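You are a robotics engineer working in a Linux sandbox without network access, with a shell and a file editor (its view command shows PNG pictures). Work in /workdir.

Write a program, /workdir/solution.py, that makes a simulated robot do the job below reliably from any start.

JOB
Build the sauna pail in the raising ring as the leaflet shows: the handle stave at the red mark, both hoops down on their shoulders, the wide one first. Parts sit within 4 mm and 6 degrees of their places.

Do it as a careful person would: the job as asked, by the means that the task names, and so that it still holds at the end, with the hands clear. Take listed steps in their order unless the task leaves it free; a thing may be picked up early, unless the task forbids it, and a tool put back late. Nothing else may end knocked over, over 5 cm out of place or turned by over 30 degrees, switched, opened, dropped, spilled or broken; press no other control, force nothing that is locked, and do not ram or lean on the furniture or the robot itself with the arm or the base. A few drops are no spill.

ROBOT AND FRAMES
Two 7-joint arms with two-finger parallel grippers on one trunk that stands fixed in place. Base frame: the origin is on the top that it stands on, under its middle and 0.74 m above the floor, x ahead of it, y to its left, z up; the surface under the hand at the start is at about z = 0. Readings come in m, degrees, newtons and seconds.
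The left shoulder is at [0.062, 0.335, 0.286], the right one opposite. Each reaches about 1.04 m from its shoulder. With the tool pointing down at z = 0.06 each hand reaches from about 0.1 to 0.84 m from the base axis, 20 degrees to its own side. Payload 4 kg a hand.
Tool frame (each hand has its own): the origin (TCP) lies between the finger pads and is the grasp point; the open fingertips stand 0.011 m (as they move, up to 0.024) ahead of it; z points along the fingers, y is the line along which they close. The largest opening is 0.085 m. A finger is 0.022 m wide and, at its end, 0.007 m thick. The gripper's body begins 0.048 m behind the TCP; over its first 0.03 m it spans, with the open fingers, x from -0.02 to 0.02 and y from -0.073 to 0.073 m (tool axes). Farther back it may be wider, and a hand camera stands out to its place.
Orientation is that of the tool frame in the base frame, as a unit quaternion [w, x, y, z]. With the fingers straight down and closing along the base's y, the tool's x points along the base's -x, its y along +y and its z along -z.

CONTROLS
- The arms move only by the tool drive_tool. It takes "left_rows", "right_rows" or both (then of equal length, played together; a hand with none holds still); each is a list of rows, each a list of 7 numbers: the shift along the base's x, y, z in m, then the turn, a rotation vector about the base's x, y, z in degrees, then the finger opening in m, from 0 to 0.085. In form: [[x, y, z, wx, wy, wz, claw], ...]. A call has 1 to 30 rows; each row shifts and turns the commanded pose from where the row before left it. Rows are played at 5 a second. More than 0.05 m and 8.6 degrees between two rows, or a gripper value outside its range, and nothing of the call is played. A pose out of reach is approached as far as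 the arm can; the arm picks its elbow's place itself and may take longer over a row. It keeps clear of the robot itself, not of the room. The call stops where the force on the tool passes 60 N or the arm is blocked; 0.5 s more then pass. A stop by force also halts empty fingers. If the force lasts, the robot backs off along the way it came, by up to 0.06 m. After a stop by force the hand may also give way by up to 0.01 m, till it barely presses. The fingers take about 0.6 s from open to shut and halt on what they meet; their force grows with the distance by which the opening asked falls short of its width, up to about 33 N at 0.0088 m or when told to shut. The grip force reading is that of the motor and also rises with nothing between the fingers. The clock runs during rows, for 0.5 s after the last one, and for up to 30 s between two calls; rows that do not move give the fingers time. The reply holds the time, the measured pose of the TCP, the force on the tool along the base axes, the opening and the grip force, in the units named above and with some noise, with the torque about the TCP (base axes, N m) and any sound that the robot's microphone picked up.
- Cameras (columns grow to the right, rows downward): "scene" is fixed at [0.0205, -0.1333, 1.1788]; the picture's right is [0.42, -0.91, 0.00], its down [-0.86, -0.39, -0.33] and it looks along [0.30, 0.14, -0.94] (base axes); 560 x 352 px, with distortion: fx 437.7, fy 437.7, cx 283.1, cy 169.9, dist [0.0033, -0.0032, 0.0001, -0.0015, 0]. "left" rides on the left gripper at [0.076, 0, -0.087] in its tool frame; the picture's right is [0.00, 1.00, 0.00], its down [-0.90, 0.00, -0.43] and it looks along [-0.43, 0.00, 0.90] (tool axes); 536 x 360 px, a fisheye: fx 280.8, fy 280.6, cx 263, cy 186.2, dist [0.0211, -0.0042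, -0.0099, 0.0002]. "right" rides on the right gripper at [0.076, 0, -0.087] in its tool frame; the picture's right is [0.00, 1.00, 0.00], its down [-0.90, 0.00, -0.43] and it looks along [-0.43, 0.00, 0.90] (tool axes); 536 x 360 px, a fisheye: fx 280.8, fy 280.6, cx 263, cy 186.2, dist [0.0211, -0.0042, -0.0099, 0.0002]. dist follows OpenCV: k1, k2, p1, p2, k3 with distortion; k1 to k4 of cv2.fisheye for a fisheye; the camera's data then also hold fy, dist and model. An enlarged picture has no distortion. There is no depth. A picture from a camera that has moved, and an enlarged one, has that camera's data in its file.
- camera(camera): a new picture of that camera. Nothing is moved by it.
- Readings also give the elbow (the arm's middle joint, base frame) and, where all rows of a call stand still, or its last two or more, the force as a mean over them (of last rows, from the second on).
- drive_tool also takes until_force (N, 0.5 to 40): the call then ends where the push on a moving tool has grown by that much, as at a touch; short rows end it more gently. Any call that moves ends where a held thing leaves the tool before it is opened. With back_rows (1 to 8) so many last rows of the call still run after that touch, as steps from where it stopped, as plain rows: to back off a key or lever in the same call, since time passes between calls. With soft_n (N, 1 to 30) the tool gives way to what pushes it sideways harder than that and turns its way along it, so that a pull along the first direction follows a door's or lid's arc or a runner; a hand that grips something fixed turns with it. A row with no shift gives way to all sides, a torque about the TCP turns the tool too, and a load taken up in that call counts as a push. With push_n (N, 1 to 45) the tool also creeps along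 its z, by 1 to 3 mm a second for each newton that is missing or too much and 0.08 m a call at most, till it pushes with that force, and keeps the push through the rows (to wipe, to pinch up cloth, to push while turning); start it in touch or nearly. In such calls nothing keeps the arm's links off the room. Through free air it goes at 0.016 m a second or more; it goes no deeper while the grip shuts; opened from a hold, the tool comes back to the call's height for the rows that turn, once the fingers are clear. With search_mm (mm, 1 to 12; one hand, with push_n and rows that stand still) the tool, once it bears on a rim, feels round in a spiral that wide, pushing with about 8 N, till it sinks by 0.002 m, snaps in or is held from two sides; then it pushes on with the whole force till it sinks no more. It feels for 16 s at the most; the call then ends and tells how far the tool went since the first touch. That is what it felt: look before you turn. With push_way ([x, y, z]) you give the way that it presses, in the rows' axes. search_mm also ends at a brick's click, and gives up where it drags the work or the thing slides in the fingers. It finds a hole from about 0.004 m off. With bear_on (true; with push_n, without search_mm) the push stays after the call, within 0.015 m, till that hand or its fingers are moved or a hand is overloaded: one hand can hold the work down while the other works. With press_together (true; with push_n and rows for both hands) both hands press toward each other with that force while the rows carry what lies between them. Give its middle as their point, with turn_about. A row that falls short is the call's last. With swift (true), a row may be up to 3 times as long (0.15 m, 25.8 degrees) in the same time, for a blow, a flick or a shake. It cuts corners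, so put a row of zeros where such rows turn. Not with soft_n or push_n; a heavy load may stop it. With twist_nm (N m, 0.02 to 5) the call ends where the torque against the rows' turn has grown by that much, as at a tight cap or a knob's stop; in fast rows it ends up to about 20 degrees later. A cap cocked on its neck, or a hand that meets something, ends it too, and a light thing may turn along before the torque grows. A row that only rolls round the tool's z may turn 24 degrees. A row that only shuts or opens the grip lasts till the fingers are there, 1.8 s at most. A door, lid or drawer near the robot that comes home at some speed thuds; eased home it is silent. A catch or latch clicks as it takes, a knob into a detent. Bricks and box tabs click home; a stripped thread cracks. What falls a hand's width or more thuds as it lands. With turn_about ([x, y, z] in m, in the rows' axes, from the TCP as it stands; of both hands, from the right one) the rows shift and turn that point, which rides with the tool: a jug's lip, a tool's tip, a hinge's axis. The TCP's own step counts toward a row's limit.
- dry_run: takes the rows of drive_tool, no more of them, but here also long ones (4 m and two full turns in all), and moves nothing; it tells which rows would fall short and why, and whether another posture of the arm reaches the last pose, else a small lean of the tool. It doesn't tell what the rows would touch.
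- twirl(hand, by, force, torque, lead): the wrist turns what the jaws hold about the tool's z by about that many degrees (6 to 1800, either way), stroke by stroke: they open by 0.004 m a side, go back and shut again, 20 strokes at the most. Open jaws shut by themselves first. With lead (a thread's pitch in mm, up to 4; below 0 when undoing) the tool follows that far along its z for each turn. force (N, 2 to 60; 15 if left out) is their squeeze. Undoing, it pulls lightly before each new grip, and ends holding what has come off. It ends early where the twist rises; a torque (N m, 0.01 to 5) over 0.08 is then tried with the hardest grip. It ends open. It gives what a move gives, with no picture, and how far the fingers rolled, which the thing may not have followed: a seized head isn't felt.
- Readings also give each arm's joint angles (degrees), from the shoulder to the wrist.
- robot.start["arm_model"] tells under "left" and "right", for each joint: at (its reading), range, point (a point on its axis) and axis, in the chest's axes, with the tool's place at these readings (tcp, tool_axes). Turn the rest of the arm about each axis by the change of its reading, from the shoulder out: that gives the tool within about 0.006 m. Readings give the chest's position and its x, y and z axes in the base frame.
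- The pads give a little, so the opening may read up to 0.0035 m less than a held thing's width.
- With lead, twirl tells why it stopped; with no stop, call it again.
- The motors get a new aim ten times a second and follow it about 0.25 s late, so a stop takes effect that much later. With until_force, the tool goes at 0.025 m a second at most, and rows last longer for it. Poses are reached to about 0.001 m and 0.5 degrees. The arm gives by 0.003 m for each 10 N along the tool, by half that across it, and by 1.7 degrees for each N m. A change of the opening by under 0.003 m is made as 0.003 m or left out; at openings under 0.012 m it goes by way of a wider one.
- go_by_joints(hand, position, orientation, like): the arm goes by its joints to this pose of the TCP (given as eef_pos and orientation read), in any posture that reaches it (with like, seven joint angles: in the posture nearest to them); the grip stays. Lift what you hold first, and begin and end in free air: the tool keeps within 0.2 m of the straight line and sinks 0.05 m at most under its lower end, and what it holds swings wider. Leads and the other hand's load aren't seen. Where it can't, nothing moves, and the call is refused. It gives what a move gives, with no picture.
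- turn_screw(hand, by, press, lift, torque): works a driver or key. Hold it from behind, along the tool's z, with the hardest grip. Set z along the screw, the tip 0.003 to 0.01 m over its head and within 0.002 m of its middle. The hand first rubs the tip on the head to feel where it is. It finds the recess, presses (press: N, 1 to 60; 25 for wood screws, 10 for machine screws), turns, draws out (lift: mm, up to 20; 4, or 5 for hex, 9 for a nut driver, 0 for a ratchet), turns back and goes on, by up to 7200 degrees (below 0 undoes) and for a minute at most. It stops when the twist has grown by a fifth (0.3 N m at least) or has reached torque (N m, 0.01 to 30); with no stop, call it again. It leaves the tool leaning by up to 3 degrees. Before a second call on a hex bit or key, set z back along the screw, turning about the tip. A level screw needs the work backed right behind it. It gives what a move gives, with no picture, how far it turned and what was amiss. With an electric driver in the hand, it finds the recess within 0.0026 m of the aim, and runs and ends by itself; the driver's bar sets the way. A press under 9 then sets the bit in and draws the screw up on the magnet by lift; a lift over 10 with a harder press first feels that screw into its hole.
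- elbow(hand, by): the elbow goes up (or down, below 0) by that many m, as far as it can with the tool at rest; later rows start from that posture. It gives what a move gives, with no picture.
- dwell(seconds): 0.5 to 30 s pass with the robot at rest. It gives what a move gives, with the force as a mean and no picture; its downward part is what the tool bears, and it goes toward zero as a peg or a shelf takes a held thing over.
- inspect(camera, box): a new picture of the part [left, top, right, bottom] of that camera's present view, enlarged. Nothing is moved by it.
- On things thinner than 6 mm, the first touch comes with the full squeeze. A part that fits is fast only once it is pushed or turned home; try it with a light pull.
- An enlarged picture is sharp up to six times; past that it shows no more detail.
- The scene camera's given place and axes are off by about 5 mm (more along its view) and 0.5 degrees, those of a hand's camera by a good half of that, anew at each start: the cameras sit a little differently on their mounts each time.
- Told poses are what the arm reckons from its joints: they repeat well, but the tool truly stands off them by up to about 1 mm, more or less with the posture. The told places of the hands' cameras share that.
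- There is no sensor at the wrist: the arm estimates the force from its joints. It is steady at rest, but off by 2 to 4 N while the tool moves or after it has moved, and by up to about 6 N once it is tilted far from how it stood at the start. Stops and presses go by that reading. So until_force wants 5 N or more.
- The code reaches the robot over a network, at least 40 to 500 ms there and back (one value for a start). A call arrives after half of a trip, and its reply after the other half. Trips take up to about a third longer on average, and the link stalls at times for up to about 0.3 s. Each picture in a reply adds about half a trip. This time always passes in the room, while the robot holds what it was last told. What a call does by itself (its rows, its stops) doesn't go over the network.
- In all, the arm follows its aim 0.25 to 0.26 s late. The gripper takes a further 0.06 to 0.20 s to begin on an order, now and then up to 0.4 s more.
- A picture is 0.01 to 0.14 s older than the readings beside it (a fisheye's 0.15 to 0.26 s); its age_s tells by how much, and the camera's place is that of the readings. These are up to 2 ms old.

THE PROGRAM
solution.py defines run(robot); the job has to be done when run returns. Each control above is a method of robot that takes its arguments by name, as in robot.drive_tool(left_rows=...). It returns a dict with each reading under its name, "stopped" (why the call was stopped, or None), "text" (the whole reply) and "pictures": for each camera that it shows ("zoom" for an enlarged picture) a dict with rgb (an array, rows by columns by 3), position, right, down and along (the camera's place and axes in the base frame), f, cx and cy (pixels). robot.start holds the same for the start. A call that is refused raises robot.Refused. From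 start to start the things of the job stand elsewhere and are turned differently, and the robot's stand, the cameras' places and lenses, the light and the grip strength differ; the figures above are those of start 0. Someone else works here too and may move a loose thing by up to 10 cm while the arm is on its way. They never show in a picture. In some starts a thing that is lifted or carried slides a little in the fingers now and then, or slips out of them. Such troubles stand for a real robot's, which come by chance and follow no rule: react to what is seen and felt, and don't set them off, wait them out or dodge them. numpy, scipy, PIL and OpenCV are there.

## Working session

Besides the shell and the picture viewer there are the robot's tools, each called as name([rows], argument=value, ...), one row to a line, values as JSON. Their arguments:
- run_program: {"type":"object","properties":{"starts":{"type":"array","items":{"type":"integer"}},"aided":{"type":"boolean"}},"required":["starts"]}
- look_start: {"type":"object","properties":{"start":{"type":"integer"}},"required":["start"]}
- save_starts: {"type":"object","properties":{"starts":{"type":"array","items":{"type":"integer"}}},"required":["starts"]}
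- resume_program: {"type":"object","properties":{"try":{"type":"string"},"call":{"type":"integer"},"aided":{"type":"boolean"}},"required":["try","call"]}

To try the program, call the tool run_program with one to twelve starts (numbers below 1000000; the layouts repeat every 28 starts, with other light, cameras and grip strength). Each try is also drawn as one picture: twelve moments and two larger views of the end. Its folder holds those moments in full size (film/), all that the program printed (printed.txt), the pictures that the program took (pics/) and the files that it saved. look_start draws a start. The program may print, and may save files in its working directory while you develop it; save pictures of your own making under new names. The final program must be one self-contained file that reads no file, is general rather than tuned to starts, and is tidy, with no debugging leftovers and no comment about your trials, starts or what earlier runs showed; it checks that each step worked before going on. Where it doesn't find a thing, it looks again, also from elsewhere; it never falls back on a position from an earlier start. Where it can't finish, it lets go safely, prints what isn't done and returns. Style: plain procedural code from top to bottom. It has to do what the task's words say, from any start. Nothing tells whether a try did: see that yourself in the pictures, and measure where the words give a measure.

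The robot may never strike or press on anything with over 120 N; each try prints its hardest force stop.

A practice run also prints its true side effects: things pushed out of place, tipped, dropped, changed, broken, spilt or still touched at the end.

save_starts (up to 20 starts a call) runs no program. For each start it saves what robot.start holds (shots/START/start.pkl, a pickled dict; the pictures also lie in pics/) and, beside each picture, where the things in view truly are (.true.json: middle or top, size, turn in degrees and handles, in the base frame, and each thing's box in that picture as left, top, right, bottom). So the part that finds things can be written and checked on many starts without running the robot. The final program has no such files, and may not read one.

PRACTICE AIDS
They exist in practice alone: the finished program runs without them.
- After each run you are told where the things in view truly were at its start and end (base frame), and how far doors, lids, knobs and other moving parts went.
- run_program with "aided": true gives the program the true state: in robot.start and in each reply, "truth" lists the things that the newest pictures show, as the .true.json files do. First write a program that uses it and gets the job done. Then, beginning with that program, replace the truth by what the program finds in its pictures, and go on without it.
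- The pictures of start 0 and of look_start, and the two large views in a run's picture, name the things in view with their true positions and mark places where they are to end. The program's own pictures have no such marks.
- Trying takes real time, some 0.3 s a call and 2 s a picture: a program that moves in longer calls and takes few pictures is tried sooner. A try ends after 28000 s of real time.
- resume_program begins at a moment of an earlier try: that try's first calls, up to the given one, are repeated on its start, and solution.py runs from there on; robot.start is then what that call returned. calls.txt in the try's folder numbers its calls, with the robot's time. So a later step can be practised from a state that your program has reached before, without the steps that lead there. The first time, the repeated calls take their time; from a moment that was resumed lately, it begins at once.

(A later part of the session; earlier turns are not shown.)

```bash
cd /workdir; wc -l src/*; cat tools/mk.sh; cat src/00_head.py src/10_arms.py
```

```text
   128 src/00_head.py
    94 src/10_arms.py
   157 src/20_collide.py
   174 src/30_move.py
   168 src/40_pictures.py
   108 src/50_ring.py
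   169 src/60_shapes.py
   328 src/65_spot.py
   264 src/70_take.py
   302 src/75_seat.py
   165 src/80_hoops.py
   100 src/90_run.py
  2157 total
#!/bin/bash
# mk.sh [dev [resume-checkpoint]] : builds solution.py
cd /workdir
python3 - "$@" <<'PY'
import glob,sys
src="\n\n\n".join(open(f).read().strip("\n") for f in sorted(glob.glob('src/*.py')))+"\n"
if len(sys.argv)>1:
    dev=open('tools/dev.py').read()
    line=[l for l in dev.split("\n") if l.startswith('exec(open("/workdir/tools/traces.py")')][0]
    dev=dev.replace(line,open('tools/traces.py').read())
    if len(sys.argv)>2: dev=dev.replace("RESUME = None","RESUME = %r"%("/workdir/"+sys.argv[2]))
    src+=dev
open('solution.py','w').write(src); compile(src,'s','exec'); print(len(src.split("\n")),"lines")
PY
"""Builds the sauna pail in the raising ring.

The hand cameras find the ring, the staves and the hoops. A standing stave is taken by its top;
a lying one is lifted by its edges and passed to the other hand. The staves go into the groove
one after another, starting with the handle stave at the red mark; then the hoops are put on.
All lengths are in metres, and poses are 4 x 4 matrices in the base frame.
"""
import time
from types import SimpleNamespace

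import cv2
import numpy as np
from scipy import ndimage
from scipy.optimize import least_squares
from scipy.spatial import ConvexHull
from scipy.spatial.transform import Rotation

HANDS = ("left", "right")
OTHER = {"left": "right", "right": "left"}
SIDE = {"left": 1, "right": -1}
OPEN = 0.085
PATIENCE = 16               # rounds in a row that may pass without one more part in place
ROUNDS = 100                # of work, at the most
EMPTY = 0.0015              # shut fingers that read less than this hold nothing

STAVES = 11
SECTOR = 360.0 / STAVES
LEAN = 4.0                  # of a stave's inner face towards the pail's axis, degrees
HALF_LENGTH = 0.0575        # from a stave's origin to its foot
STAVE_RADIUS = 0.0668       # from the pail's axis to a stave's origin
GROOVE_FLOOR = 0.012
PAIL_TOP = GROOVE_FLOOR + 2 * HALF_LENGTH
SHOULDERS = (0.030, 0.084)  # above a stave's foot
RING_TOP = 0.032
RING_OUTER = 0.101
RACK_FLOOR = 0.008
RACK_TOP = 0.026
HOOP_WALL = 0.0018
RAIL_TOP = 0.28

S = SimpleNamespace()       # the robot's latest readings and what is known of the table


class Setback(Exception):
    """A step did not work out."""


class NoWay(Setback):
    """An arm cannot get to where it is wanted."""


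# ---------------------------------------------------------------- poses

def unit(v):
    v = np.asarray(v, float)
    return v / np.maximum(np.linalg.norm(v, axis=-1, keepdims=True), 1e-12)


def combinations(*choices):
    """Every combination of the choices, as one row for each of them."""
    return np.array(np.meshgrid(*choices, indexing="ij"), float).reshape(len(choices), -1)


def pose(rotation, position):
    rotation, position = np.asarray(rotation, float), np.asarray(position, float)
    T = np.zeros(np.broadcast_shapes(rotation.shape[:-2], position.shape[:-1]) + (4, 4))
    T[..., :3, :3], T[..., :3, 3], T[..., 3, 3] = rotation, position, 1.0
    return T


def shift(x=0.0, y=0.0, z=0.0):
    return pose(np.eye(3), np.stack(np.broadcast_arrays(x, y, z), -1))


def turn(axis, degrees):
    """The turn about the axis "x", "y" or "z"; degrees may be an array."""
    angle = np.radians(degrees)
    i, j = {"x": (1, 2), "y": (2, 0), "z": (0, 1)}[axis]
    T = np.tile(np.eye(4), np.shape(angle) + (1, 1))
    T[..., i, i] = T[..., j, j] = np.cos(angle)
    T[..., j, i], T[..., i, j] = np.sin(angle), -np.sin(angle)
    return T


def nudge(six):
    """The pose for a shift and a rotation vector in radians."""
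    return pose(Rotation.from_rotvec(six[..., 3:]).as_matrix(), six[..., :3])


def inverse(T):
    back = np.swapaxes(T[..., :3, :3], -1, -2)
    return pose(back, -(back @ T[..., :3, 3:])[..., 0])


def placed(T, points):
    return np.asarray(points) @ np.swapaxes(T[..., :3, :3], -1, -2) + (
        T[..., None, :3, 3] if np.ndim(points) > 1 else T[..., :3, 3])


def facing(z, x, position):
    """The pose with this z axis and its x axis as near to x as can be."""
    z = unit(z)
    y = unit(np.cross(z, x))
    return pose(np.stack([np.cross(y, z), y, z], -1), position)


def heading(T):
    """Where a pose's x axis points, in degrees about the vertical."""
    return np.degrees(np.arctan2(T[..., 1, 0], T[..., 0, 0]))


def difference(start, goal):
    """Shift and rotation vector (radians) from one pose to another, along the base's axes."""
    spin = goal[..., :3, :3] @ np.swapaxes(start[..., :3, :3], -1, -2)
    return np.concatenate([goal[..., :3, 3] - start[..., :3, 3],
                           Rotation.from_matrix(spin).as_rotvec()], -1)


def apart(a, b):
    """Distance and angle in degrees between two poses."""
    d = difference(a, b)
    return np.linalg.norm(d[..., :3], axis=-1), np.degrees(np.linalg.norm(d[..., 3:], axis=-1))


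SEATED = shift(STAVE_RADIUS, 0, HALF_LENGTH) @ turn("y", -LEAN)
TURNED_OVER = np.array([np.eye(4), turn("z", 180), turn("x", 180), turn("y", 180)])


# ---------------------------------------------------------------- the arms' kinematics

def arm_model(hand):
    """The arm's joints and tool as they stand with all readings at zero."""
    told = S.robot.start["arm_model"][hand]
    points = np.array(told["point"] + [told["tcp"]]) + S.robot.start["chest position"]
    axes = np.array(told["axis"] + told["tool_axes"])
    for j, angle in enumerate(np.radians(told["at"])):
        back = Rotation.from_rotvec(-angle * unit(axes[j]))
        points[j + 1:] = back.apply(points[j + 1:] - points[j]) + points[j]
        axes[j + 1:] = back.apply(axes[j + 1:])
    axes = np.round(axes)
    return SimpleNamespace(points=points[:7], axes=axes[:7], signs=axes[:7].sum(1),
                           tool=pose(axes[7:].T, points[7]), limits=np.array(told["range"]))


def links(hand, joints):
    """For postures (n, 7): how each link is displaced from the zero posture (n, 7, 4, 4)."""
    arm = S.arms[hand]
    frames, T = [], np.eye(4)
    for j in range(7):
        step = turn("zy"[j % 2], arm.signs[j] * joints[:, j])
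        step[:, :3, 3] = arm.points[j] - step[:, :3, :3] @ arm.points[j]
        T = T @ step
        frames.append(T)
    return np.stack(frames, 1)


def tool_poses(hand, joints):
    return links(hand, joints)[:, 6] @ S.arms[hand].tool


def joint_room(hand, joints):
    """Degrees from the nearest joint limit."""
    limits = S.arms[hand].limits
    return np.minimum(joints - limits[:, 0], limits[:, 1] - joints).min(-1)


def settle(hand, joints, goals):
    """The postures nearest to these that reach the goals, and whether they do."""
    arm = S.arms[hand]
    for _ in range(7):
        frames = links(hand, joints)
        tool = frames[:, 6] @ arm.tool
        error = difference(tool, goals) * [1, 1, 1, 0.3, 0.3, 0.3]
        axes = (frames[..., :3, :3] @ arm.axes[..., None])[..., 0]
        points = (frames[..., :3, :3] @ arm.points[..., None])[..., 0] + frames[..., :3, 3]
        rates = np.concatenate([np.cross(axes, tool[:, None, :3, 3] - points), 0.3 * axes], -1)
        normal = np.swapaxes(rates, 1, 2) @ rates + 1e-4 * np.eye(6)
        step = (rates @ np.linalg.solve(normal, error[..., None]))[..., 0]
        joints = joints + np.clip(np.degrees(step), -20, 20)
    return joints, np.linalg.norm(error, axis=1) < 0.0005


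def euler_pair(R):
    """Both z-y-z angle sets of rotations, in degrees, along a new last but one axis."""
    first = np.degrees(np.stack([np.arctan2(R[..., 1, 2], R[..., 0, 2]),
                                 np.arccos(np.clip(R[..., 2, 2], -1, 1)),
                                 np.arctan2(R[..., 2, 1], -R[..., 2, 0])], -1))
    second = (first * [1, -1, 1] + [360, 180, 360]) % 360 - 180
    return np.stack([first, second], -2)


def postures(hand, goals):
    """Rough postures for tool poses (n, 4, 4): the goal's index, the joints and a strain."""
    arm = S.arms[hand]
    shoulder = np.r_[arm.points[0, :2], arm.points[1, 2]]
    upper, fore = arm.points[3, 2] - arm.points[1, 2], arm.points[5, 2] - arm.points[3, 2]
    line = goals[:, :3, 3] - (arm.tool[2, 3] - arm.points[5, 2]) * goals[:, :3, 2] - shoulder
    span = np.linalg.norm(line, axis=1)
    bend = np.degrees(np.arccos(np.clip((span**2 - upper**2 - fore**2) / (2 * upper * fore), -1, 1)))
    index = np.flatnonzero((bend > 14) & (bend < arm.limits[3, 1] - 2))
    swivel = np.arange(-180.0, 180.0, 15.0)
    index, swivel = np.repeat(index, len(swivel)), np.tile(swivel, len(index))
    lift = np.degrees(np.arccos((upper**2 + span[index]**2 - fore**2) / (2 * upper * span[index])))
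    upper_arm = facing(line[index], [0, 0, -1], [0, 0, 0]) @ turn("z", swivel) @ turn("y", -lift)
    keep = upper_arm[:, 2, 2] > -0.1
    index, upper_arm = index[keep], upper_arm[keep]
    wrist = inverse(upper_arm @ turn("y", bend[index])) @ goals[index] @ inverse(arm.tool)
    joints = np.zeros((len(index), 2, 2, 7))
    joints[..., :3] = euler_pair(upper_arm)[:, :, None]
    joints[..., 3] = bend[index, None, None]
    joints[..., 4:] = euler_pair(wrist)[:, None]
    joints, index = joints.reshape(-1, 7) * arm.signs, np.repeat(index, 4)
    room = joint_room(hand, joints)
    strain = (1.5 * (1 - np.repeat(upper_arm[:, 2, 2], 4)) + np.maximum(0, 22 - room) / 12
              + np.maximum(0, 15 - np.abs(joints[:, 5])) / 15 + 0.4 * (joints[:, 1] < 0))
    return index[room > 2], joints[room > 2], strain[room > 2]


def effort(start, joints):
    return np.linalg.norm((joints - start) * [1.3, 1.3, 1, 1, 0.7, 0.7, 0.5], axis=-1) / 150
```

```bash
cd /workdir; cat src/20_collide.py src/30_move.py
```

```text
# ---------------------------------------------------------------- clearances
# The robot is a set of balls (x, y, z, radius), the room a set of boxes (pose, half sizes).

FOOT_BALLS = 7


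def finger_reach(opening):
    """How far the fingertips stand ahead of the TCP."""
    return 0.024 - 0.0572 + np.sqrt(0.0572**2 - (opening / 2 - 0.0056)**2)


def hand_balls(opening):
    """The gripper with its camera, in the tool frame."""
    y, tip = opening / 2, finger_reach(opening)
    finger = [(x, y + 0.0035, tip - back, 0.0036) for x in (-0.0075, 0, 0.0075) for back in (0.0036, 0.01)]
    finger += [(x, y + 0.007, tip - back, 0.007) for x in (-0.0045, 0.0045) for back in (0.014, 0.024, 0.034)]
    finger += [(0, y + 0.022, tip - 0.052, 0.014), (0, y / 2 + 0.043, tip / 2 - 0.066, 0.015),
               (0, 0.056, -0.083, 0.016), (0, y / 2 + 0.014, tip / 2 - 0.072, 0.02),
               (0, 0.03, -0.095, 0.022), (0.06, 0.025, -0.166, 0.029)]
    body = [(0, 0, -0.115, 0.04), (0, 0, -0.15, 0.042), (-0.04, 0, -0.099, 0.021),
            (-0.04, 0, -0.119, 0.021), (0.083, 0, -0.103, 0.025), (0.053, 0, -0.113, 0.013)]
    return np.vstack([finger, np.array(finger) * [1, -1, 1, 1], body])


def arm_balls(hand, frames):
    """The arm from its foot to its wrist (n, 24, 4); the first FOOT_BALLS stay where they are."""
    arm = S.arms[hand]
    height = arm.points[:, 2]
    parts = [(0, z, 0.05) for z in (0.03, 0.07, 0.11, 0.15, 0.19, 0.23)] + [(1, height[1], 0.062)]
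    parts += [(1, height[1] + z, 0.052) for z in (0.07, 0.13, 0.19)]
    parts += [(2, height[1] + z, 0.052) for z in (0.25, 0.305, 0.36)] + [(2, height[3], 0.062)]
    parts += [(3, height[3] + z, 0.05) for z in (0.06, 0.11, 0.16)]
    parts += [(4, height[3] + z, 0.044) for z in (0.21, 0.26)] + [(4, height[5], 0.052)]
    parts += [(5, height[5] + z, 0.043) for z in (0.04, 0.075, 0.105, 0.135)]
    link, z, radius = np.array(parts).T
    points = np.c_[np.tile(arm.points[0, :2], (len(z), 1)), z, np.ones(len(z))]
    centres = (frames[:, link.astype(int)] @ points[..., None])[..., 0]
    centres[..., 3] = radius
    return centres


def mast_balls():
    up = np.arange(0.03, 1.0, 0.04)
    rod = np.c_[-0.2 * np.maximum(up - 0.11, 0), 0 * up, up, np.where(up < 0.12, 0.05, 0.03)]
    return np.vstack([rod, [(0.06, 0, 0.11, 0.035), (-0.13, 0, 0.92, 0.1)]])


def moved_balls(T, balls):
    centres = placed(T, balls[:, :3])
    return np.concatenate([centres, np.broadcast_to(balls[:, 3:], centres.shape[:-1] + (1,))], -1)


def box_gap(balls, boxes):
    """The least distance of each set of balls (n, m, 4) from the boxes."""
    gap = np.full(len(balls), 1.0)
    centres = balls[..., :3].reshape(-1, 3)
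    low, high = centres.min(0) - 0.11, centres.max(0) + 0.11
    for T, half in boxes:
        extent = np.abs(T[:3, :3]) @ half
        if np.all(T[:3, 3] + extent > low) and np.all(T[:3, 3] - extent < high):
            out = np.abs((centres - T[:3, 3]) @ T[:3, :3]) - half
            deepest = np.maximum(np.maximum(out[:, 0], out[:, 1]), out[:, 2])
            np.maximum(out, 0, out=out)
            distance = np.sqrt(np.einsum("ij,ij->i", out, out)) + np.minimum(deepest, 0)
            gap = np.minimum(gap, (distance.reshape(len(balls), -1) - balls[..., 3]).min(1))
    return gap


def table_gap(balls):
    return (balls[..., 2] - balls[..., 3]).min(-1)


def ball_gap(a, b):
    """The least distance between sets of balls (n, m, 4) and (n or none, k, 4)."""
    squared = ((a[..., :3]**2).sum(-1)[..., None] + (b[..., :3]**2).sum(-1)[..., None, :]
               - 2 * a[..., :3] @ np.swapaxes(b[..., :3], -1, -2))
    return (np.sqrt(np.maximum(squared, 0)) - a[..., 3:] - b[..., None, :, 3]).min((-1, -2))


def whole_arm(hand, joints, tool_balls):
    """Balls of the arm and of the tool for postures (n, 7)."""
    frames = links(hand, joints)
    return arm_balls(hand, frames), moved_balls(frames[:, 6] @ S.arms[hand].tool, tool_balls)


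def arm_at(hand, joints, tool_balls):
    """Balls of an arm and its tool in one posture, with a margin for the other arm to keep."""
    balls = np.concatenate(whole_arm(hand, joints[None], tool_balls), 1)[0]
    balls[:, 3] += np.where(np.arange(len(balls)) < FOOT_BALLS, -0.006, 0.01)
    return balls


def standing_arm(hand):
    return arm_at(hand, S.joints[hand], carried_balls(hand))


def arm_gap(hand, joints, tool_balls, boxes, other, tool_margin=0.0):
    """Clearance of postures from the boxes, the table, the mast, the arm itself and other balls.

    The tool counts as tool_margin farther from the boxes and the table than it is."""
    arm, tool = whole_arm(hand, joints, tool_balls)
    above_foot = arm[:, FOOT_BALLS:]
    moving = np.concatenate([above_foot, tool], 1)
    return np.min([box_gap(above_foot, boxes), table_gap(above_foot),
                   box_gap(tool, boxes) + tool_margin, table_gap(tool) + tool_margin,
                   ball_gap(moving, np.vstack([mast_balls(), other])),
                   ball_gap(moving[:, 12:], arm[:, :FOOT_BALLS + 4])], 0)


def is_hoop(part):
    return any(part is hoop for hoop in S.hoops)


def carried_balls(hand):
    """The gripper and what it holds, in the tool frame, with room for a hoop to droop."""
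    balls, part = hand_balls(S.width[hand]), S.held[hand]
    if part is None:
        return balls
    droops = [0, 0.02, 0.04] if is_hoop(part) else [0]
    return np.vstack([balls, *moved_balls(part.grip @ shift(z=-np.array(droops)), part.shape.balls)])


def railings():
    """The railings, their post and the next bench, which bound the work place round the ring."""
    return [(S.ring @ shift(x, y), np.array(half)) for x, y, half in (
        (0, 0.8, (1, 0.195, RAIL_TOP)), (0.63, 0, (0.2, 1, RAIL_TOP)), (0.57, 0.72, (0.12, 0.12, 2)),
        (0, -0.97, (1, 0.2, RAIL_TOP)))]


def obstacles():
    """What an arm must pass over on its way: a layer as high as a stave, and all that is higher."""
    if not S.leaflet:
        return [(shift(0.5), np.array([1.0, 1.5, RAIL_TOP - 0.01]))]
    handle = [stave for stave in S.loose + S.seated if stave.shape is S.handle]
    return [(shift(0.5), np.array([1.0, 1.5, PAIL_TOP]))] + railings() + S.leaflet + boxes_of(handle)


def feet():
    """Boxes round the feet of the arms and of the mast."""
    spots = [arm.points[0, :2] for arm in S.arms.values()] + [(0.005, 0.0)]
    return [(shift(x, y, 0.1), np.array([0.046, 0.046, 0.1])) for x, y in spots]


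def not_staves():
    """Boxes in which no loose stave can be: the leaflet, the pail and the robot's feet."""
    return S.leaflet + boxes_of(S.seated) + feet()


def clutter(*ignored):
    """Boxes of all that is on and round the table, but for the ignored parts."""
    ring = [(S.ring @ turn("z", angle), np.array([RING_OUTER - 0.001, 0.021, RING_TOP]))
            for angle in np.arange(0, 180, 22.5)]
    parts = [part for part in S.loose + S.seated + S.hoops + list(S.racks.values())
             if part.pose is not None and not any(part is one for one in (*ignored, *S.held.values()))]
    return ring + railings() + S.leaflet + feet() + boxes_of(parts)


# ---------------------------------------------------------------- moving

def zero_shift(hand, readings):
    """How the errors in the joints' zeros displace the tool from its told pose."""
    true, told = tool_poses(hand, np.array([readings + S.zeros[hand], readings]))
    return true @ inverse(told)


def note(reply):
    """Keeps the readings of a reply; returns why the call was stopped, if it was."""
    S.reply = reply
    for hand in HANDS:
        w, x, y, z = reply[hand + "_orientation"]
        readings = np.array(reply[hand + "_joint angles"], float)
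        S.joints[hand] = readings + S.zeros[hand]
        S.tool[hand] = zero_shift(hand, readings) @ pose(Rotation.from_quat([x, y, z, w]).as_matrix(),
                                                         reply[hand + "_eef_pos"])
        S.width[hand] = reply[hand + "_grip_width"]
    return reply["stopped"]


def drive(hand, goal, step=0.02, **options):
    """Moves the tool along a straight line; returns why it was stopped, if it was."""
    way = difference(S.tool[hand], goal)
    way[3:] = np.degrees(way[3:])
    count = int(max(np.linalg.norm(way[:3]) / step, np.linalg.norm(way[3:]) / (250 * step))) + 1
    for done in range(0, count, 30):
        rows = [(way / count).tolist() + [S.claw[hand]]] * min(30, count - done)
        stopped = note(S.robot.drive_tool(**{hand + "_rows": rows}, **options))
        if stopped:
            return stopped
    distance, angle = apart(S.tool[hand], goal)
    return "out of reach" if "out of reach" in S.reply["text"] and (distance > 0.002 or angle > 2) else None


def set_fingers(hand, opening):
    S.claw[hand] = float(opening)
    note(S.robot.drive_tool(**{hand + "_rows": [[0.0] * 6 + [S.claw[hand]]] * 2}))


def strays(track, ends):
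    """How far tool poses leave the straight line between two others, or tilt more than both."""
    span = ends[1, :3, 3] - ends[0, :3, 3]
    offsets = track[:, :3, 3] - ends[0, :3, 3]
    shares = np.clip(offsets @ span / (span @ span + 1e-9), 0, 1)
    return max(np.linalg.norm(offsets - shares[:, None] * span, axis=1).max(),
               track[:, 2, 2].max() - ends[:, 2, 2].max())


def random_via(hand, start, goal, attempt):
    """A posture somewhere between two others; mostly one with the tool a little over its straight way."""
    share, limits = S.random.random(), S.arms[hand].limits
    via = start + share * (goal - start) + S.random.normal(0, 6 + attempt / 4, 7)
    if attempt % 5 < 4 - attempt // 100:
        first, last, rough = tool_poses(hand, np.array([start, goal, via]))
        between = first + share * (last - first)
        offset = S.random.normal(0, 0.015 + 0.0007 * attempt, 3)
        wanted = facing(between[:3, 2], rough[:3, 0], between[:3, 3] + [*offset[:2], abs(offset[2])])
        via = settle(hand, via[None], wanted[None])[0][0]
    return np.clip(via, limits[:, 0] + 6, limits[:, 1] - 6)


def joint_path(hand, goal, roundabout):
    """Postures from the present one to the goal, with free straight lines between them.

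    A load is kept low, upright and near the straight way, as far as that can be done."""
    start, balls = S.joints[hand], carried_balls(hand)
    boxes, other = obstacles(), standing_arm(OTHER[hand])
    ends = tool_poses(hand, np.array([start, goal]))
    end_gaps = arm_gap(hand, np.array([start, goal]), balls, boxes, other, -0.01)

    def free(a, b, attempt):
        line = np.linspace(a, b, int(np.abs(b - a).max() / 2.5) + 3)
        if roundabout and a is start and b is goal:
            return False
        if S.held[hand] is not None and strays(tool_poses(hand, line), ends) > 0.05 + 0.0015 * attempt:
            return False
        wanted = np.minimum(0.012, np.minimum(end_gaps[0] - 0.003 + 0.15 * effort(start, line),
                                              end_gaps[1] - 0.003 + 0.15 * effort(goal, line)))
        return all((arm_gap(hand, line[i::4], balls, boxes, other, -0.01) > wanted[i::4]).all()
                   for i in range(min(4, len(line))))

    if free(start, goal, 0):
        return [goal]
    routes = [[start]], [[goal]]
    for attempt in range(400):
        side, via = attempt % 2, random_via(hand, start, goal, attempt)
        near, far = (min(routes[k], key=lambda route: effort(route[-1], via)) for k in (side, 1 - side))
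        if free(near[-1], via, attempt):
            routes[side].append(near + [via])
            if free(via, far[-1], attempt):
                path, short = (near + [via] + far[::-1])[::1 - 2 * side], []
                while len(path) > 1:
                    reach = next(k for k in range(len(path) - 1, 0, -1) if k == 1 or free(path[0], path[k], attempt))
                    path = path[reach:]
                    short.append(path[0])
                return short
    raise NoWay(f"no free way for the {hand} arm")


def swing(hand, goal, splits=2):
    """Goes straight to a posture, in halves if need be; returns whether the robot took the way."""
    line = tool_poses(hand, np.linspace(S.joints[hand], goal, 13) - S.zeros[hand])
    track, halfway = line[:, :3, 3], (S.joints[hand] + goal) / 2
    stray = np.linalg.norm(track - np.linspace(track[0], track[-1], 13), axis=1).max()
    if stray > 0.12 or track[:, 2].min() < min(track[0, 2], track[-1, 2]) - 0.03:
        return swing(hand, halfway, splits) and swing(hand, goal, splits)
    x, y, z, w = Rotation.from_matrix(line[-1, :3, :3]).as_quat().tolist()
    try:
        reply = S.robot.go_by_joints(hand=hand, position=track[-1].tolist(),
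                                     orientation=[w, x, y, z], like=(goal - S.zeros[hand]).tolist())
    except S.robot.Refused:
        return splits > 0 and swing(hand, halfway, splits - 1) and swing(hand, goal, splits - 1)
    stopped = note(reply)
    if stopped:
        raise Setback(f"the {hand} arm was stopped: {stopped}")
    return True


def travel(hand, goal):
    """Takes an arm to a posture by a free way, and by another one if the robot refuses that."""
    for attempt in range(5):
        if np.abs(goal - S.joints[hand]).max() < 1.0:
            return
        if all(swing(hand, posture) for posture in joint_path(hand, goal, attempt > 0)):
            return
    raise NoWay(f"the {hand} arm refuses every way")


def choose(hand, sequences, costs, balls, boxes, other, tool_margin=0.0, start=None):
    """Picks from sequences of tool poses (n, k, 4, 4) a cheap one that the arm can follow freely.

    Returns its index, its postures (k, 7) and its whole cost, or None."""
    if not len(sequences):
        return None
    index, joints, strain = postures(hand, sequences[:, -1])
    total = np.asarray(costs)[index] + strain + effort(S.joints[hand] if start is None else start, joints)
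    order = np.argsort(total)[:1500]
    for first in range(0, len(order), 100):
        batch = order[first:first + 100]
        posture, good, track = joints[batch], np.ones(len(batch), bool), []
        for k in reversed(range(sequences.shape[1])):
            posture, reached = settle(hand, posture, sequences[index[batch], k])
            good &= reached & (joint_room(hand, posture) > 3)
            if good.any():
                good[good] = arm_gap(hand, posture[good], balls, boxes, other, tool_margin) > 0.015
            track.insert(0, posture)
        if good.any():
            best = np.argmax(good)
            return index[batch[best]], np.array(track)[:, best], total[batch[best]]
    return None


def park(hand):
    """Takes an arm up and out to its own side, leaning away from the middle of the table."""
    if hand not in S.parked:
        poses = shift(0.34, 0.54 * SIDE[hand], 0.45) @ turn("z", np.arange(0.0, 360.0, 30.0)) @ turn("y", 180)
        middle = np.vstack([mast_balls(), [(0.2, 0.15 * SIDE[hand], 0.6, 0.27)]])
        S.parked[hand] = choose(hand, poses[:, None], np.zeros(12), hand_balls(OPEN), [], middle)[1][0]
    if np.abs(S.joints[hand] - S.parked[hand]).max() > 10:
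        travel(hand, S.parked[hand])


def parked_arm(hand):
    return arm_at(hand, S.parked[hand], hand_balls(OPEN))


def feel_to(hand, goal, force=15):
    """Moves the tool gently to where nothing should be in its way."""
    stopped = drive(hand, goal, 0.005, until_force=force)
    if stopped:
        raise Setback(f"the {hand} hand met something on its way: {stopped}")
```

```bash
cd /workdir; cat src/40_pictures.py src/50_ring.py src/60_shapes.py
```

```text
# ---------------------------------------------------------------- pictures

def camera_pose(raw):
    return facing(raw["along"], raw["right"], raw["position"])


def project(pic, points):
    """Pixel columns and rows of points in the base frame."""
    seen = (points - pic.eye[:3, 3]) @ pic.eye[:3, :3]
    return seen[..., :2] / np.maximum(seen[..., 2:], 1e-3) * pic.f + pic.centre


def sample(image, pixels):
    """The image's values at pixels (..., 2), zero outside of it."""
    flat = pixels.reshape(-1, 2).astype(np.float32)
    padded = np.vstack([flat, np.zeros((-len(flat) % 512, 2), np.float32)]).reshape(-1, 512, 2)
    values = cv2.remap(image, padded, None, cv2.INTER_LINEAR).reshape((-1,) + image.shape[2:])
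    return values[:len(flat)].reshape(pixels.shape[:-1] + image.shape[2:])


def in_view(pic, points):
    """Whether points lie inside of the picture and are not behind the robot."""
    pixels = np.clip(project(pic, points), 0, np.array(pic.robot.shape[::-1]) - 1).astype(int)
    return pic.robot[pixels[..., 1], pixels[..., 0]] > np.linalg.norm(points - pic.eye[:3, 3], axis=-1)


def true_eye(pic):
    return zero_shift(pic.hand, pic.readings) @ pic.told @ S.mount_error[pic.hand]


def develop(hand, raw, readings, balls):
    """A picture with its camera, its colours levelled, and how far off the robot is in each pixel."""
    rgb = cv2.GaussianBlur(raw["rgb"].astype(np.float32), (0, 0), 0.8)
    pic = SimpleNamespace(hand=hand, told=camera_pose(raw), readings=readings, f=raw["f"],
                          centre=np.array([raw["cx"], raw["cy"]]), rgb=rgb / np.percentile(rgb, 80),
                          robot=np.full(rgb.shape[:2], 9.0, np.float32))
    pic.eye = true_eye(pic)
    seen = placed(inverse(pic.eye), balls[:, :3])
    for k in np.argsort(-np.linalg.norm(seen, axis=1)):
        radius, distance = 1.1 * balls[k, 3] + 0.001, np.linalg.norm(seen[k])
        if seen[k, 2] > 1.2 * radius:
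            angles = np.arange(0.0, 360.0, 30.0)
            rim = placed(facing(seen[k], [1, 0, 0], seen[k]) @ turn("z", angles), [1.03 * radius, 0, 0])
            outline = project(pic, placed(pic.eye, rim))
            cv2.fillConvexPoly(pic.robot, np.clip(outline, -9000, 9000).astype(np.int32), float(distance))
    pic.robot[:4] = pic.robot[-4:] = pic.robot[:, :4] = pic.robot[:, -4:] = 0.0
    return pic


def snap(hand, target, radius):
    """An enlarged picture of what lies within a radius of the target."""
    whole = S.robot.start["pictures"][hand]
    seen = placed(inverse(S.tool[hand] @ S.mount[hand]), target)
    off_axis = np.arctan2(np.linalg.norm(seen[:2]), seen[2])
    middle = np.array([whole["cx"], whole["cy"]]) + whole["f"] * off_axis * unit(seen[:2])
    size = np.array(whole["rgb"].shape[1::-1])
    half = min(whole["f"] * np.arctan(radius / np.linalg.norm(seen)), size[1] / 2)
    middle = np.clip(middle, half, size - half)
    time.sleep(0.3)
    reply = S.robot.inspect(camera=hand, box=np.r_[middle - half, middle + half].astype(int).tolist())
    balls = [mast_balls()]
    for side in HANDS:
        balls += [part[0] for part in whole_arm(side, S.joints[side][None], hand_balls(S.width[side]))]
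    return develop(hand, reply["pictures"]["zoom"], S.joints[hand] - S.zeros[hand], np.vstack(balls))


def viewpoints(hand, target, directions, distance):
    """Tool poses (n, 12, 4, 4) that show the target clear of the fingers, from each direction."""
    directions = unit(directions)
    eyes = facing(-directions, [1, 0.01, 0], target + directions * np.reshape(distance, (-1, 1)))
    return eyes[:, None] @ turn("z", np.arange(0.0, 360.0, 30.0)) @ turn("x", -8) @ inverse(S.mount[hand])


def upward(tilt, side):
    """Directions that lean from the vertical by tilt towards a side, in degrees."""
    tilt, side = np.broadcast_arrays(tilt, side)
    return (turn("z", side.ravel()) @ turn("y", tilt.ravel()))[:, :3, 2]


def near_to(directions, way):
    """A cost for directions within 35 degrees of this way."""
    return np.maximum(0, 35 - np.degrees(np.arccos(np.minimum(1, directions @ unit(way))))) / 5


def look(hand, target, directions, distance, radius, costs=0.0):
    """Moves a camera to see the target from the cheapest of the directions; None if it cannot.

    The other arm is left room to go down."""
    poses = viewpoints(hand, target, directions, distance)
    costs = np.ravel(costs) + np.zeros(len(poses))
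    other = standing_arm(OTHER[hand])
    other = np.vstack([other + [0, 0, 0, 0.015]] + [other[FOOT_BALLS + 8:] + [0, 0, -z, 0.015] for z in (0.07, 0.14)])
    for _ in range(3):
        best = choose(hand, poses.reshape(-1, 1, 4, 4), np.repeat(costs, poses.shape[1]), carried_balls(hand),
                      obstacles(), other, -0.01)
        if best is None:
            break
        try:
            travel(hand, best[1][0])
            return snap(hand, target, radius)
        except NoWay:
            costs = costs + near_to(directions, directions[best[0] // poses.shape[1]])
    return None


def plan_view(pic, height, low, high, cell):
    """The picture as laid onto a level plane (x by y by colour), and where it shows that plane."""
    x, y = np.meshgrid(np.arange(low[0], high[0], cell), np.arange(low[1], high[1], cell), indexing="ij")
    points = np.stack([x, y, np.full_like(x, height)], -1)
    return sample(pic.rgb, project(pic, points)), in_view(pic, points)


def find_edges(pic, points, tangents, outward, mix, reach):
    """Seeks, across each point's edge and within reach of it, the steepest fall in colour.

    Where a point's mix of colour channels is all zero, any change of colour counts.
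    Returns the pixels found, the edges' normals in the picture and the edges' strengths."""
    pixels = project(pic, points)
    along = unit(project(pic, points + 1e-4 * tangents) - pixels)
    normal = along[:, ::-1] * [1, -1]
    normal *= np.where(((project(pic, points + 1e-4 * outward) - pixels) * normal).sum(1) < 0, -1, 1)[:, None]
    span = max(1.5, reach * pic.f / np.linalg.norm(points.mean(0) - pic.eye[:3, 3]))
    steps = np.arange(-np.ceil(span) - 1.5, np.ceil(span) + 1.6, 0.5)
    line = pixels[:, None] + steps[:, None] * normal[:, None]
    colours = sum(sample(pic.rgb, line + k * along[:, None]) for k in (-1.5, 0, 1.5)) / 3
    fall, steps = colours[:, :-4] - colours[:, 4:], steps[2:-2]
    strength = np.where(mix.any(1)[:, None], (fall * mix[:, None]).sum(-1), np.sqrt((fall**2).mean(-1)))
    peak = (strength[:, 1:-1] >= strength[:, :-2]) & (strength[:, 1:-1] > strength[:, 2:])
    merit = peak * np.sqrt(np.maximum(strength[:, 1:-1], 0)) * np.exp(-0.5 * (steps[1:-1] / span)**2)
    rows, k = np.arange(len(points)), merit.argmax(1) + 1
    before, at, after = strength[rows, k - 1], strength[rows, k], strength[rows, k + 1]
    offset = steps[k] + 0.25 * np.clip((after - before) / np.maximum(2 * at - before - after, 1e-6), -1, 1)
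    return pixels + offset[:, None] * normal, normal, at * (merit.max(1) > 0) * in_view(pic, points)


def misfit(pic, points, found):
    """How far, in metres, the points lie off the edges that were found for them."""
    pixels, normal, _ = found
    distance = np.linalg.norm(points - pic.eye[:3, 3], axis=-1)
    return ((project(pic, points) - pixels) * normal).sum(-1) * distance / pic.f


def behind(eye, points, boxes):
    """Whether boxes hide the points from the eye."""
    hidden = np.zeros(len(points), bool)
    for T, half in boxes:
        origin = (eye - T[:3, 3]) @ T[:3, :3]
        ray = (points - eye) @ T[:3, :3] + 1e-12
        enter, leave = (-np.sign(ray) * half - origin) / ray, (np.sign(ray) * half - origin) / ray
        hidden |= (enter.max(1) < np.minimum(leave.min(1), 0.995)) & (leave.min(1) > 0)
    return hidden


def polygon_edges(corners, spacing, mix):
    """Points, tangents, outward directions and colour mix along a level anticlockwise polygon."""
    rows = []
    for a, b in zip(corners, np.roll(corners, -1, 0)):
        count = int(np.linalg.norm(b - a) / spacing) + 1
        tangent = unit(b - a)
        rows += [[a + (b - a) * (k + 0.5) / count, tangent, np.cross(tangent, [0, 0, 1]), mix]
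                 for k in range(count)]
    return np.array(rows, float)


def circle(radius, z, count, start=0.0):
    return placed(turn("z", start + np.arange(count) * 360.0 / count), [radius, 0, z])


# ---------------------------------------------------------------- the raising ring

def ring_edges():
    """The bottom's rim, the groove's outer rim, the screws and the red mark, which lies along x."""
    grey = np.ones(3) / 3
    parts = [polygon_edges(circle(0.0634 / np.cos(np.pi / STAVES), 0.031, STAVES, SECTOR / 2), 0.004, grey),
             polygon_edges(circle(0.077, 0.031, 60), 0.01, -grey),
             polygon_edges(np.array([(0.0805, 0, 0.0323), (0.0984, -0.013, 0.0323), (0.0984, 0.013, 0.0323)]),
                           0.003, [0.7, -0.7, 0])]
    parts += [polygon_edges(circle(0.0037, 0, 10) + screw, 0.01, [0, 0.5, 0.5])
              for screw in circle(0.091, RING_TOP, 3, 60)]
    return np.vstack(parts)


def spot_ring(pic):
    """The ring's rough pose: a pale disc within a dark groove, with a red mark beside it."""
    low, cell = np.array([0.0, -0.6]), 0.002
    plan, shown = plan_view(pic, RING_TOP, low, [0.7, 0.6], cell)
    radius = np.hypot(*np.mgrid[-50:51, -50:51]) * cell
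    zones = [(radius > a) & (radius < b) for a, b in ((0.045, 0.06), (0.066, 0.075), (0.081, 0.098))]
    blue = np.log(plan[..., 2] + 0.05)
    disc, groove, rim = (cv2.filter2D(blue, -1, zone / zone.sum()) for zone in zones)
    covered = cv2.filter2D(shown.astype(np.float32), -1, zones[2] / zones[2].sum()) > 0.9
    score = np.minimum(disc - rim, 2 * (rim - groove)) * covered
    centre = low + cell * np.array(np.unravel_index(score.argmax(), score.shape))
    colours = sample(pic.rgb, project(pic, circle(0.092, RING_TOP, 360) + np.r_[centre, 0])) + 0.05
    red = ndimage.uniform_filter1d(np.log(colours[:, 0] / colours[:, 1]), 9, mode="wrap")
    if score.max() < 0.3 or red.max() - np.median(red) < 0.25:
        return None
    return shift(*centre) @ turn("z", float(red.argmax()))


def ring_matches(pic, hiders=()):
    """Points on the ring and their edges in a picture, sought by shifting the ring till they agree."""
    edges, ring = ring_edges(), S.ring
    edges = edges[~behind(pic.eye[:3, 3], placed(ring, edges[:, 0]), hiders)]
    for reach in (0.008, 0.005, 0.003, 0.002, 0.0015):
        points, spin = placed(ring, edges[:, 0]), ring[:3, :3].T
        found = find_edges(pic, points, edges[:, 1] @ spin, edges[:, 2] @ spin, edges[:, 3], reach)
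        weights = np.clip(found[2] / 0.08, 0, 1)

        def misfits(v):
            errors = misfit(pic, placed(ring @ shift(*v[:3]) @ turn("z", 600 * v[3]), edges[:, 0]), found)
            return np.r_[softened(errors * weights, reach / 3), v / 10]

        step = least_squares(misfits, np.zeros(4), x_scale=0.001, max_nfev=8).x
        ring = ring @ shift(*step[:3]) @ turn("z", 600 * step[3])
    return edges[:, 0], found, weights


def calibrate(pics):
    """Fits the ring's pose, the joints' zeros and the cameras' mounts to pictures of the ring.

    Returns how far the edges lie off in the end, as the median for the worse camera."""
    rough, matches = S.ring, [ring_matches(pic) for pic in pics]
    spread = np.r_[0.01, 0.01, 0.1, np.tile([0.002, 0.002, 0.004] + [0.004] * 3 + [0.12] * 7, 2)]

    def misfits(values):
        S.ring = shift(values[0], values[1]) @ rough @ turn("z", np.degrees(values[2]))
        for hand, part in zip(HANDS, values[3:].reshape(2, -1)):
            S.mount_error[hand], S.zeros[hand] = nudge(part[:6]), part[6:]
        for pic in pics:
            pic.eye = true_eye(pic)
        return [misfit(pic, placed(S.ring, points), found) * weights
                for pic, (points, found, weights) in zip(pics, matches)]

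    values = np.zeros(len(spread))
    for scale in (0.003, 0.0005):
        values = least_squares(lambda v: np.r_[softened(np.concatenate(misfits(v)), scale), 0.0015 * v / spread],
                               values, x_scale=spread, max_nfev=10).x
    errors = misfits(values)
    note(S.reply)
    return max(np.median([abs(e) for pic, some in zip(pics, errors) if pic.hand == hand for e in some if e])
               for hand in HANDS)


def softened(errors, scale):
    """Errors whose squares grow but slowly beyond the scale."""
    return np.sign(errors) * scale * np.sqrt(np.log1p((errors / scale)**2))


def find_ring():
    """Finds the ring, and with its help how the hand cameras truly sit."""
    for hand, x, y in (("right", 0.28, -0.02), ("left", 0.28, 0.15), ("right", 0.33, -0.2), ("left", 0.4, 0.0)):
        park(OTHER[hand])
        pic = look(hand, np.array([x, y, 0.0]), upward([0, 15, 15, 15, 15], [0, 0, 90, 180, 270]), 0.56, 0.36)
        S.ring = None if pic is None else spot_ring(pic)
        if S.ring is not None:
            break
    else:
        raise Setback("the raising ring is not to be seen")
    pics, centre = [], placed(S.ring, [0, 0, RING_TOP])
    for hand in (hand, OTHER[hand]):
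        park(OTHER[hand])
        for tilt, side, distance, roll in ((5, 0, 0.4, 0), (25, 90 * SIDE[hand], 0.46, 3), (25, 180, 0.46, 6),
                                           (20, 0, 0.44, 9), (20, 0, 0.33, 4)):
            poses = viewpoints(hand, centre, upward([[tilt], [tilt / 2]], [side, side - 40, side + 40]), distance)
            costs = np.arange(6)[:, None] * 0.3 + 0.8 * np.abs((np.arange(12) - roll + 6) % 12 - 6)
            best = choose(hand, poses.reshape(-1, 1, 4, 4), costs.ravel(), carried_balls(hand), obstacles(),
                          standing_arm(OTHER[hand]))
            if best is not None:
                travel(hand, best[1][0])
                pics.append(snap(hand, centre, 0.115))
    if calibrate(pics) > 0.0007:
        raise Setback("the raising ring does not look as it should")
    S.ring_pics = pics


# ---------------------------------------------------------------- the parts' shapes
# A stave's frame has z along its inner face from foot to top, and x pointing out of the pail.
# A hoop's frame lies in its middle, with z along its axis.

FREE = (0.01, 0.01, 0.01, 0.3, 0.3, 0.3)
LEVEL = (0.01, 0.01, 1e-5, 1e-5, 1e-5, 0.3)
SNUG = (0.001, 0.001, 0.001, 0.02, 0.02, 0.02)
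CLOSE = (0.002, 0.002, 0.002, 0.05, 0.05, 0.05)
FLAT = (0.0003, 0.01, 0.01, 0.3, 0.003, 0.01)
PINCHED = (1e-5, 0.01, 0.01, 0.3, 1e-5, 1e-5)


def solid(pieces, boxes, mix):
    """A shape from the corners of its convex pieces: their planes, and points along its edges.

    Each edge point comes with its tangent and its two faces' normals. The boxes stand in for the
    shape in clearances, and mix is the blend of colour channels in which it outshines the table."""
    planes, edges = [], []
    for corners in pieces:
        hull = ConvexHull(corners)
        planes.append(np.unique(hull.equations.round(7), axis=0))
        for face, k in np.argwhere(hull.neighbors > np.arange(len(hull.neighbors))[:, None]):
            normals = hull.equations[[face, hull.neighbors[face, k]], :3]
            a, b = corners[np.delete(hull.simplices[face], k)]
            count = int(np.linalg.norm(b - a) / 0.003 + 0.3) * int(normals[0] @ normals[1] < 0.999)
            edges += [[a + (b - a) * (n + 0.5) / count, unit(b - a), *normals] for n in range(count)]
    edges = np.array(edges)
    touched = sum((edges[:, 0] @ p[:, :3].T + p[:, 3]).max(1) < 0.0001 for p in planes)
    centres = []
    for T, half in boxes:
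        steps = [np.linspace(-h, h, int(h / 0.007 + 1.5)) for h in np.maximum(half - 0.005, 0)]
        centres.append(placed(T, combinations(*steps).T))
    return SimpleNamespace(planes=planes, edges=edges[touched < 2], corners=np.vstack(pieces), boxes=boxes,
                           balls=np.insert(np.vstack(centres), 3, 0.006, axis=1), mix=np.array(mix))


def body_section(z, radius, inset=0.0):
    """Corners of a stave's cross-section, in millimetres from the pail's axis and its foot."""
    inner, half = 65.3 - 0.07 * z, np.pi / STAVES
    corners = [(inner, side * (inner * np.tan(half) - 0.1 - inset), z) for side in (1, -1)]
    return corners + [(radius * np.cos(a), radius * np.sin(a), z)
                      for a in np.linspace(-1, 1, 5) * (half - (0.1 + inset) / radius)]


def neck_section(z, half_width):
    inner = 57.2 - 0.04 * (z - 115)
    return [(inner + depth, side * half_width * flare, z)
            for depth, flare in ((0, 1), (7.6, 1.14)) for side in (1, -1)]


def stave_shape(handle):
    """A stave, with the plane midway between two pads that pinch its top, and its crown: the
    edges that it does not share with its neighbours in the pail."""
    pieces = [body_section(0, 74.4, 2.0) + body_section(3.5, 76.5) + body_section(30, 76.5),
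              body_section(30, 74.4) + body_section(84, 71.7),
              body_section(84, 69.2) + body_section(112, 67.5) + body_section(115, 65.3, 0.8)]
    boxes = [(shift(0.001, 0, -0.0155), np.array([0.0065, 0.0208, 0.042])),
             (shift(-0.0005, 0, 0.042), np.array([0.005, 0.0178, 0.0155]))]
    if handle:
        pieces.append(neck_section(115, 14) + neck_section(172.5, 14.2) + neck_section(182.5, 11.5)
                      + neck_section(187.3, 6.3))
        boxes.append((shift(-0.0005, 0, 0.094), np.array([0.005, 0.0152, 0.0365])))
    shape = solid([placed(inverse(SEATED), np.array(piece) / 1000) for piece in pieces], boxes, [0.2, 0.3, 0.5])
    shape.midplane = shift(-0.0013) @ turn("y", 1.3) if handle else shift(-0.0007)
    own = (np.abs(shape.edges[:, 1, 2]) < 0.8) | (shape.edges[:, 0, 2] > 0.045)
    shape.crown = SimpleNamespace(edges=shape.edges[own], planes=shape.planes, mix=shape.mix)
    return shape


def hoop_shape(radius, height):
    section = [(r, 0, z) for r in (radius - HOOP_WALL, radius) for z in (-height / 2, height / 2)]
    corners = placed(turn("z", np.linspace(0, 360, 33)), section)
    boxes = [(turn("z", angle) @ shift(radius - 0.001), np.array([0.0025, radius * 0.2, height / 2]))
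             for angle in np.arange(0, 360, 22.5)]
    return solid(np.concatenate([corners[:-1], corners[1:]], 1), boxes, [0.9, 0, -0.9])


def rack_shape(slots):
    """A rack of two rails and the bars between its slots, with its frame on the table."""
    length = 0.023 * slots - 0.004
    spans = [((0.0225, 0.032), (-length, length)), ((-0.032, -0.0225), (-length, length))]
    spans += [((-0.0225, 0.0225), np.clip([y - 0.016, y + 0.016], -length, length))
              for y in 0.046 * (np.arange(slots + 1) - slots / 2)]
    return solid([np.array([(x, y, z) for x in xs for y in ys for z in (0, RACK_TOP)]) for xs, ys in spans],
                 [(shift(z=RACK_TOP / 2), np.array([0.032, length, RACK_TOP / 2]))], [0, 0, 0])


def boxes_of(parts):
    return [(part.pose @ where, half) for part in parts for where, half in part.shape.boxes]


# ---------------------------------------------------------------- fitting shapes to pictures

def entry(shape, eye, points):
    """At what share of the way to each point the line of sight enters the shape (its own frame)."""
    first = np.full(len(points), np.inf)
    for planes in shape.planes:
        rate = planes[:, :3] @ (points - eye).T
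        at = -(planes[:, :3] @ eye + planes[:, 3] + 0.00005)[:, None] / np.where(rate == 0, 1e-12, rate)
        enter, leave = np.where(rate < 0, at, 0).max(0), np.where(rate < 0, np.inf, at).min(0)
        first = np.where(enter < leave, np.minimum(first, enter), first)
    return first


def shown_edges(pic, shape, T, hiders):
    """The edges that show in a picture: rows of point, tangent and outward way; and which are outline."""
    eye, edges = placed(inverse(T), pic.eye[:3, 3]), shape.edges
    front = (edges[:, 2:] * unit(eye - edges[:, :1])).sum(-1)
    rim = front[:, 0] * front[:, 1] < 0
    sharp = (front.min(1) > 0.15) & ((edges[:, 2] * edges[:, 3]).sum(1) < 0.6)
    edges, rim = edges[rim | sharp], rim[rim | sharp]
    met, points = entry(shape, eye, edges[:, 0]), placed(T, edges[:, 0])
    shown = (met > 1) & in_view(pic, points) & ~behind(pic.eye[:3, 3], points, hiders)
    rows = np.stack([edges[:, 0], edges[:, 1], edges[:, 2] + edges[:, 3]], 1)
    return rows[shown], (rim & np.isinf(met))[shown]


def align(pics, shape, guess, reaches, hiders=(), slack=FREE):
    """Draws a shape's pose to the edges within reach in the pictures; returns it with the share met.

    Slack tells how far it may have shifted along, and turned about, each of its own axes."""
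    stiffness, moved = np.diag((0.001 / np.array(slack))**2), np.zeros(6)
    for reach in reaches:
        rates, errors, weights = [np.zeros((0, 6))], [[]], [[]]
        for pic in pics:
            edges, outline = shown_edges(pic, shape, guess, hiders)
            if len(edges):
                points, spin = placed(guess, edges[:, 0]), guess[:3, :3]
                found = find_edges(pic, points, edges[:, 1] @ spin.T, edges[:, 2] @ spin.T,
                                   np.outer(outline & (reach > 0.0025), shape.mix), reach)
                error = misfit(pic, points, found)
                slope = np.stack([misfit(pic, points + 1e-5 * way, found) - error for way in spin.T], 1) / 1e-5
                rates.append(np.c_[slope, np.cross(edges[:, 0], slope)])
                errors.append(error)
                weights.append(np.clip(found[2] / 0.1, 0, 1) * np.where(outline | (reach < 0.0025), 1, 0.2))
        rates, errors, weights = np.vstack(rates), np.concatenate(errors), np.concatenate(weights)
        step = np.zeros(6)
        for _ in range(4):
            trust = rates.T * weights / (1 + ((errors + rates @ step) / (0.4 * reach))**2)
            step = -np.linalg.solve(trust @ rates + stiffness, trust @ errors + stiffness @ moved)
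        guess, moved = guess @ nudge(step), moved + step
    return guess, np.sum(weights * np.exp(-((errors + rates @ step) / (0.5 * reach))**2)) / (len(errors) + 20)


def fit(pics, shape, guesses, hiders=(), finest=0.001, tries=6, slack=FREE):
    """The best alignment from any of the guesses, shaken a few times out of false matches."""
    reaches = [r for r in (0.006, 0.004, 0.003, 0.002, 0.0015) if r > finest] + [finest]

    def merit(result):
        sunk = max(0, -0.003 - placed(result[0], shape.corners)[:, 2].min())
        return result[1] - 30 * sunk

    fits = [align(pics, shape, guess, reaches, hiders, slack) for guess in guesses]
    fits.append(align(pics, shape, guesses[0], reaches[3:], hiders, slack))
    for k in range(tries):
        fits.sort(key=merit, reverse=True)
        if fits[0][1] < 0.2:
            break
        rank = (0, 1, 0, 2)[k % 4] % len(fits)
        jolt = nudge(S.random.normal(0, np.minimum(slack, [0.0025, 0.0007, 0.002, 0.01, 0.03, 0.07])))
        fits[rank] = max(fits[rank], align(pics, shape, fits[rank][0] @ jolt, reaches[2:], hiders, slack), key=merit)
    return max(fits, key=merit)


def support(pics, shape, T, hiders=()):
    """The share of a shape's edges that the clearest of the pictures shows at this pose."""
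    return max(align([pic], shape, T, (0.002, 0.0015), hiders, SNUG)[1] for pic in pics)
```

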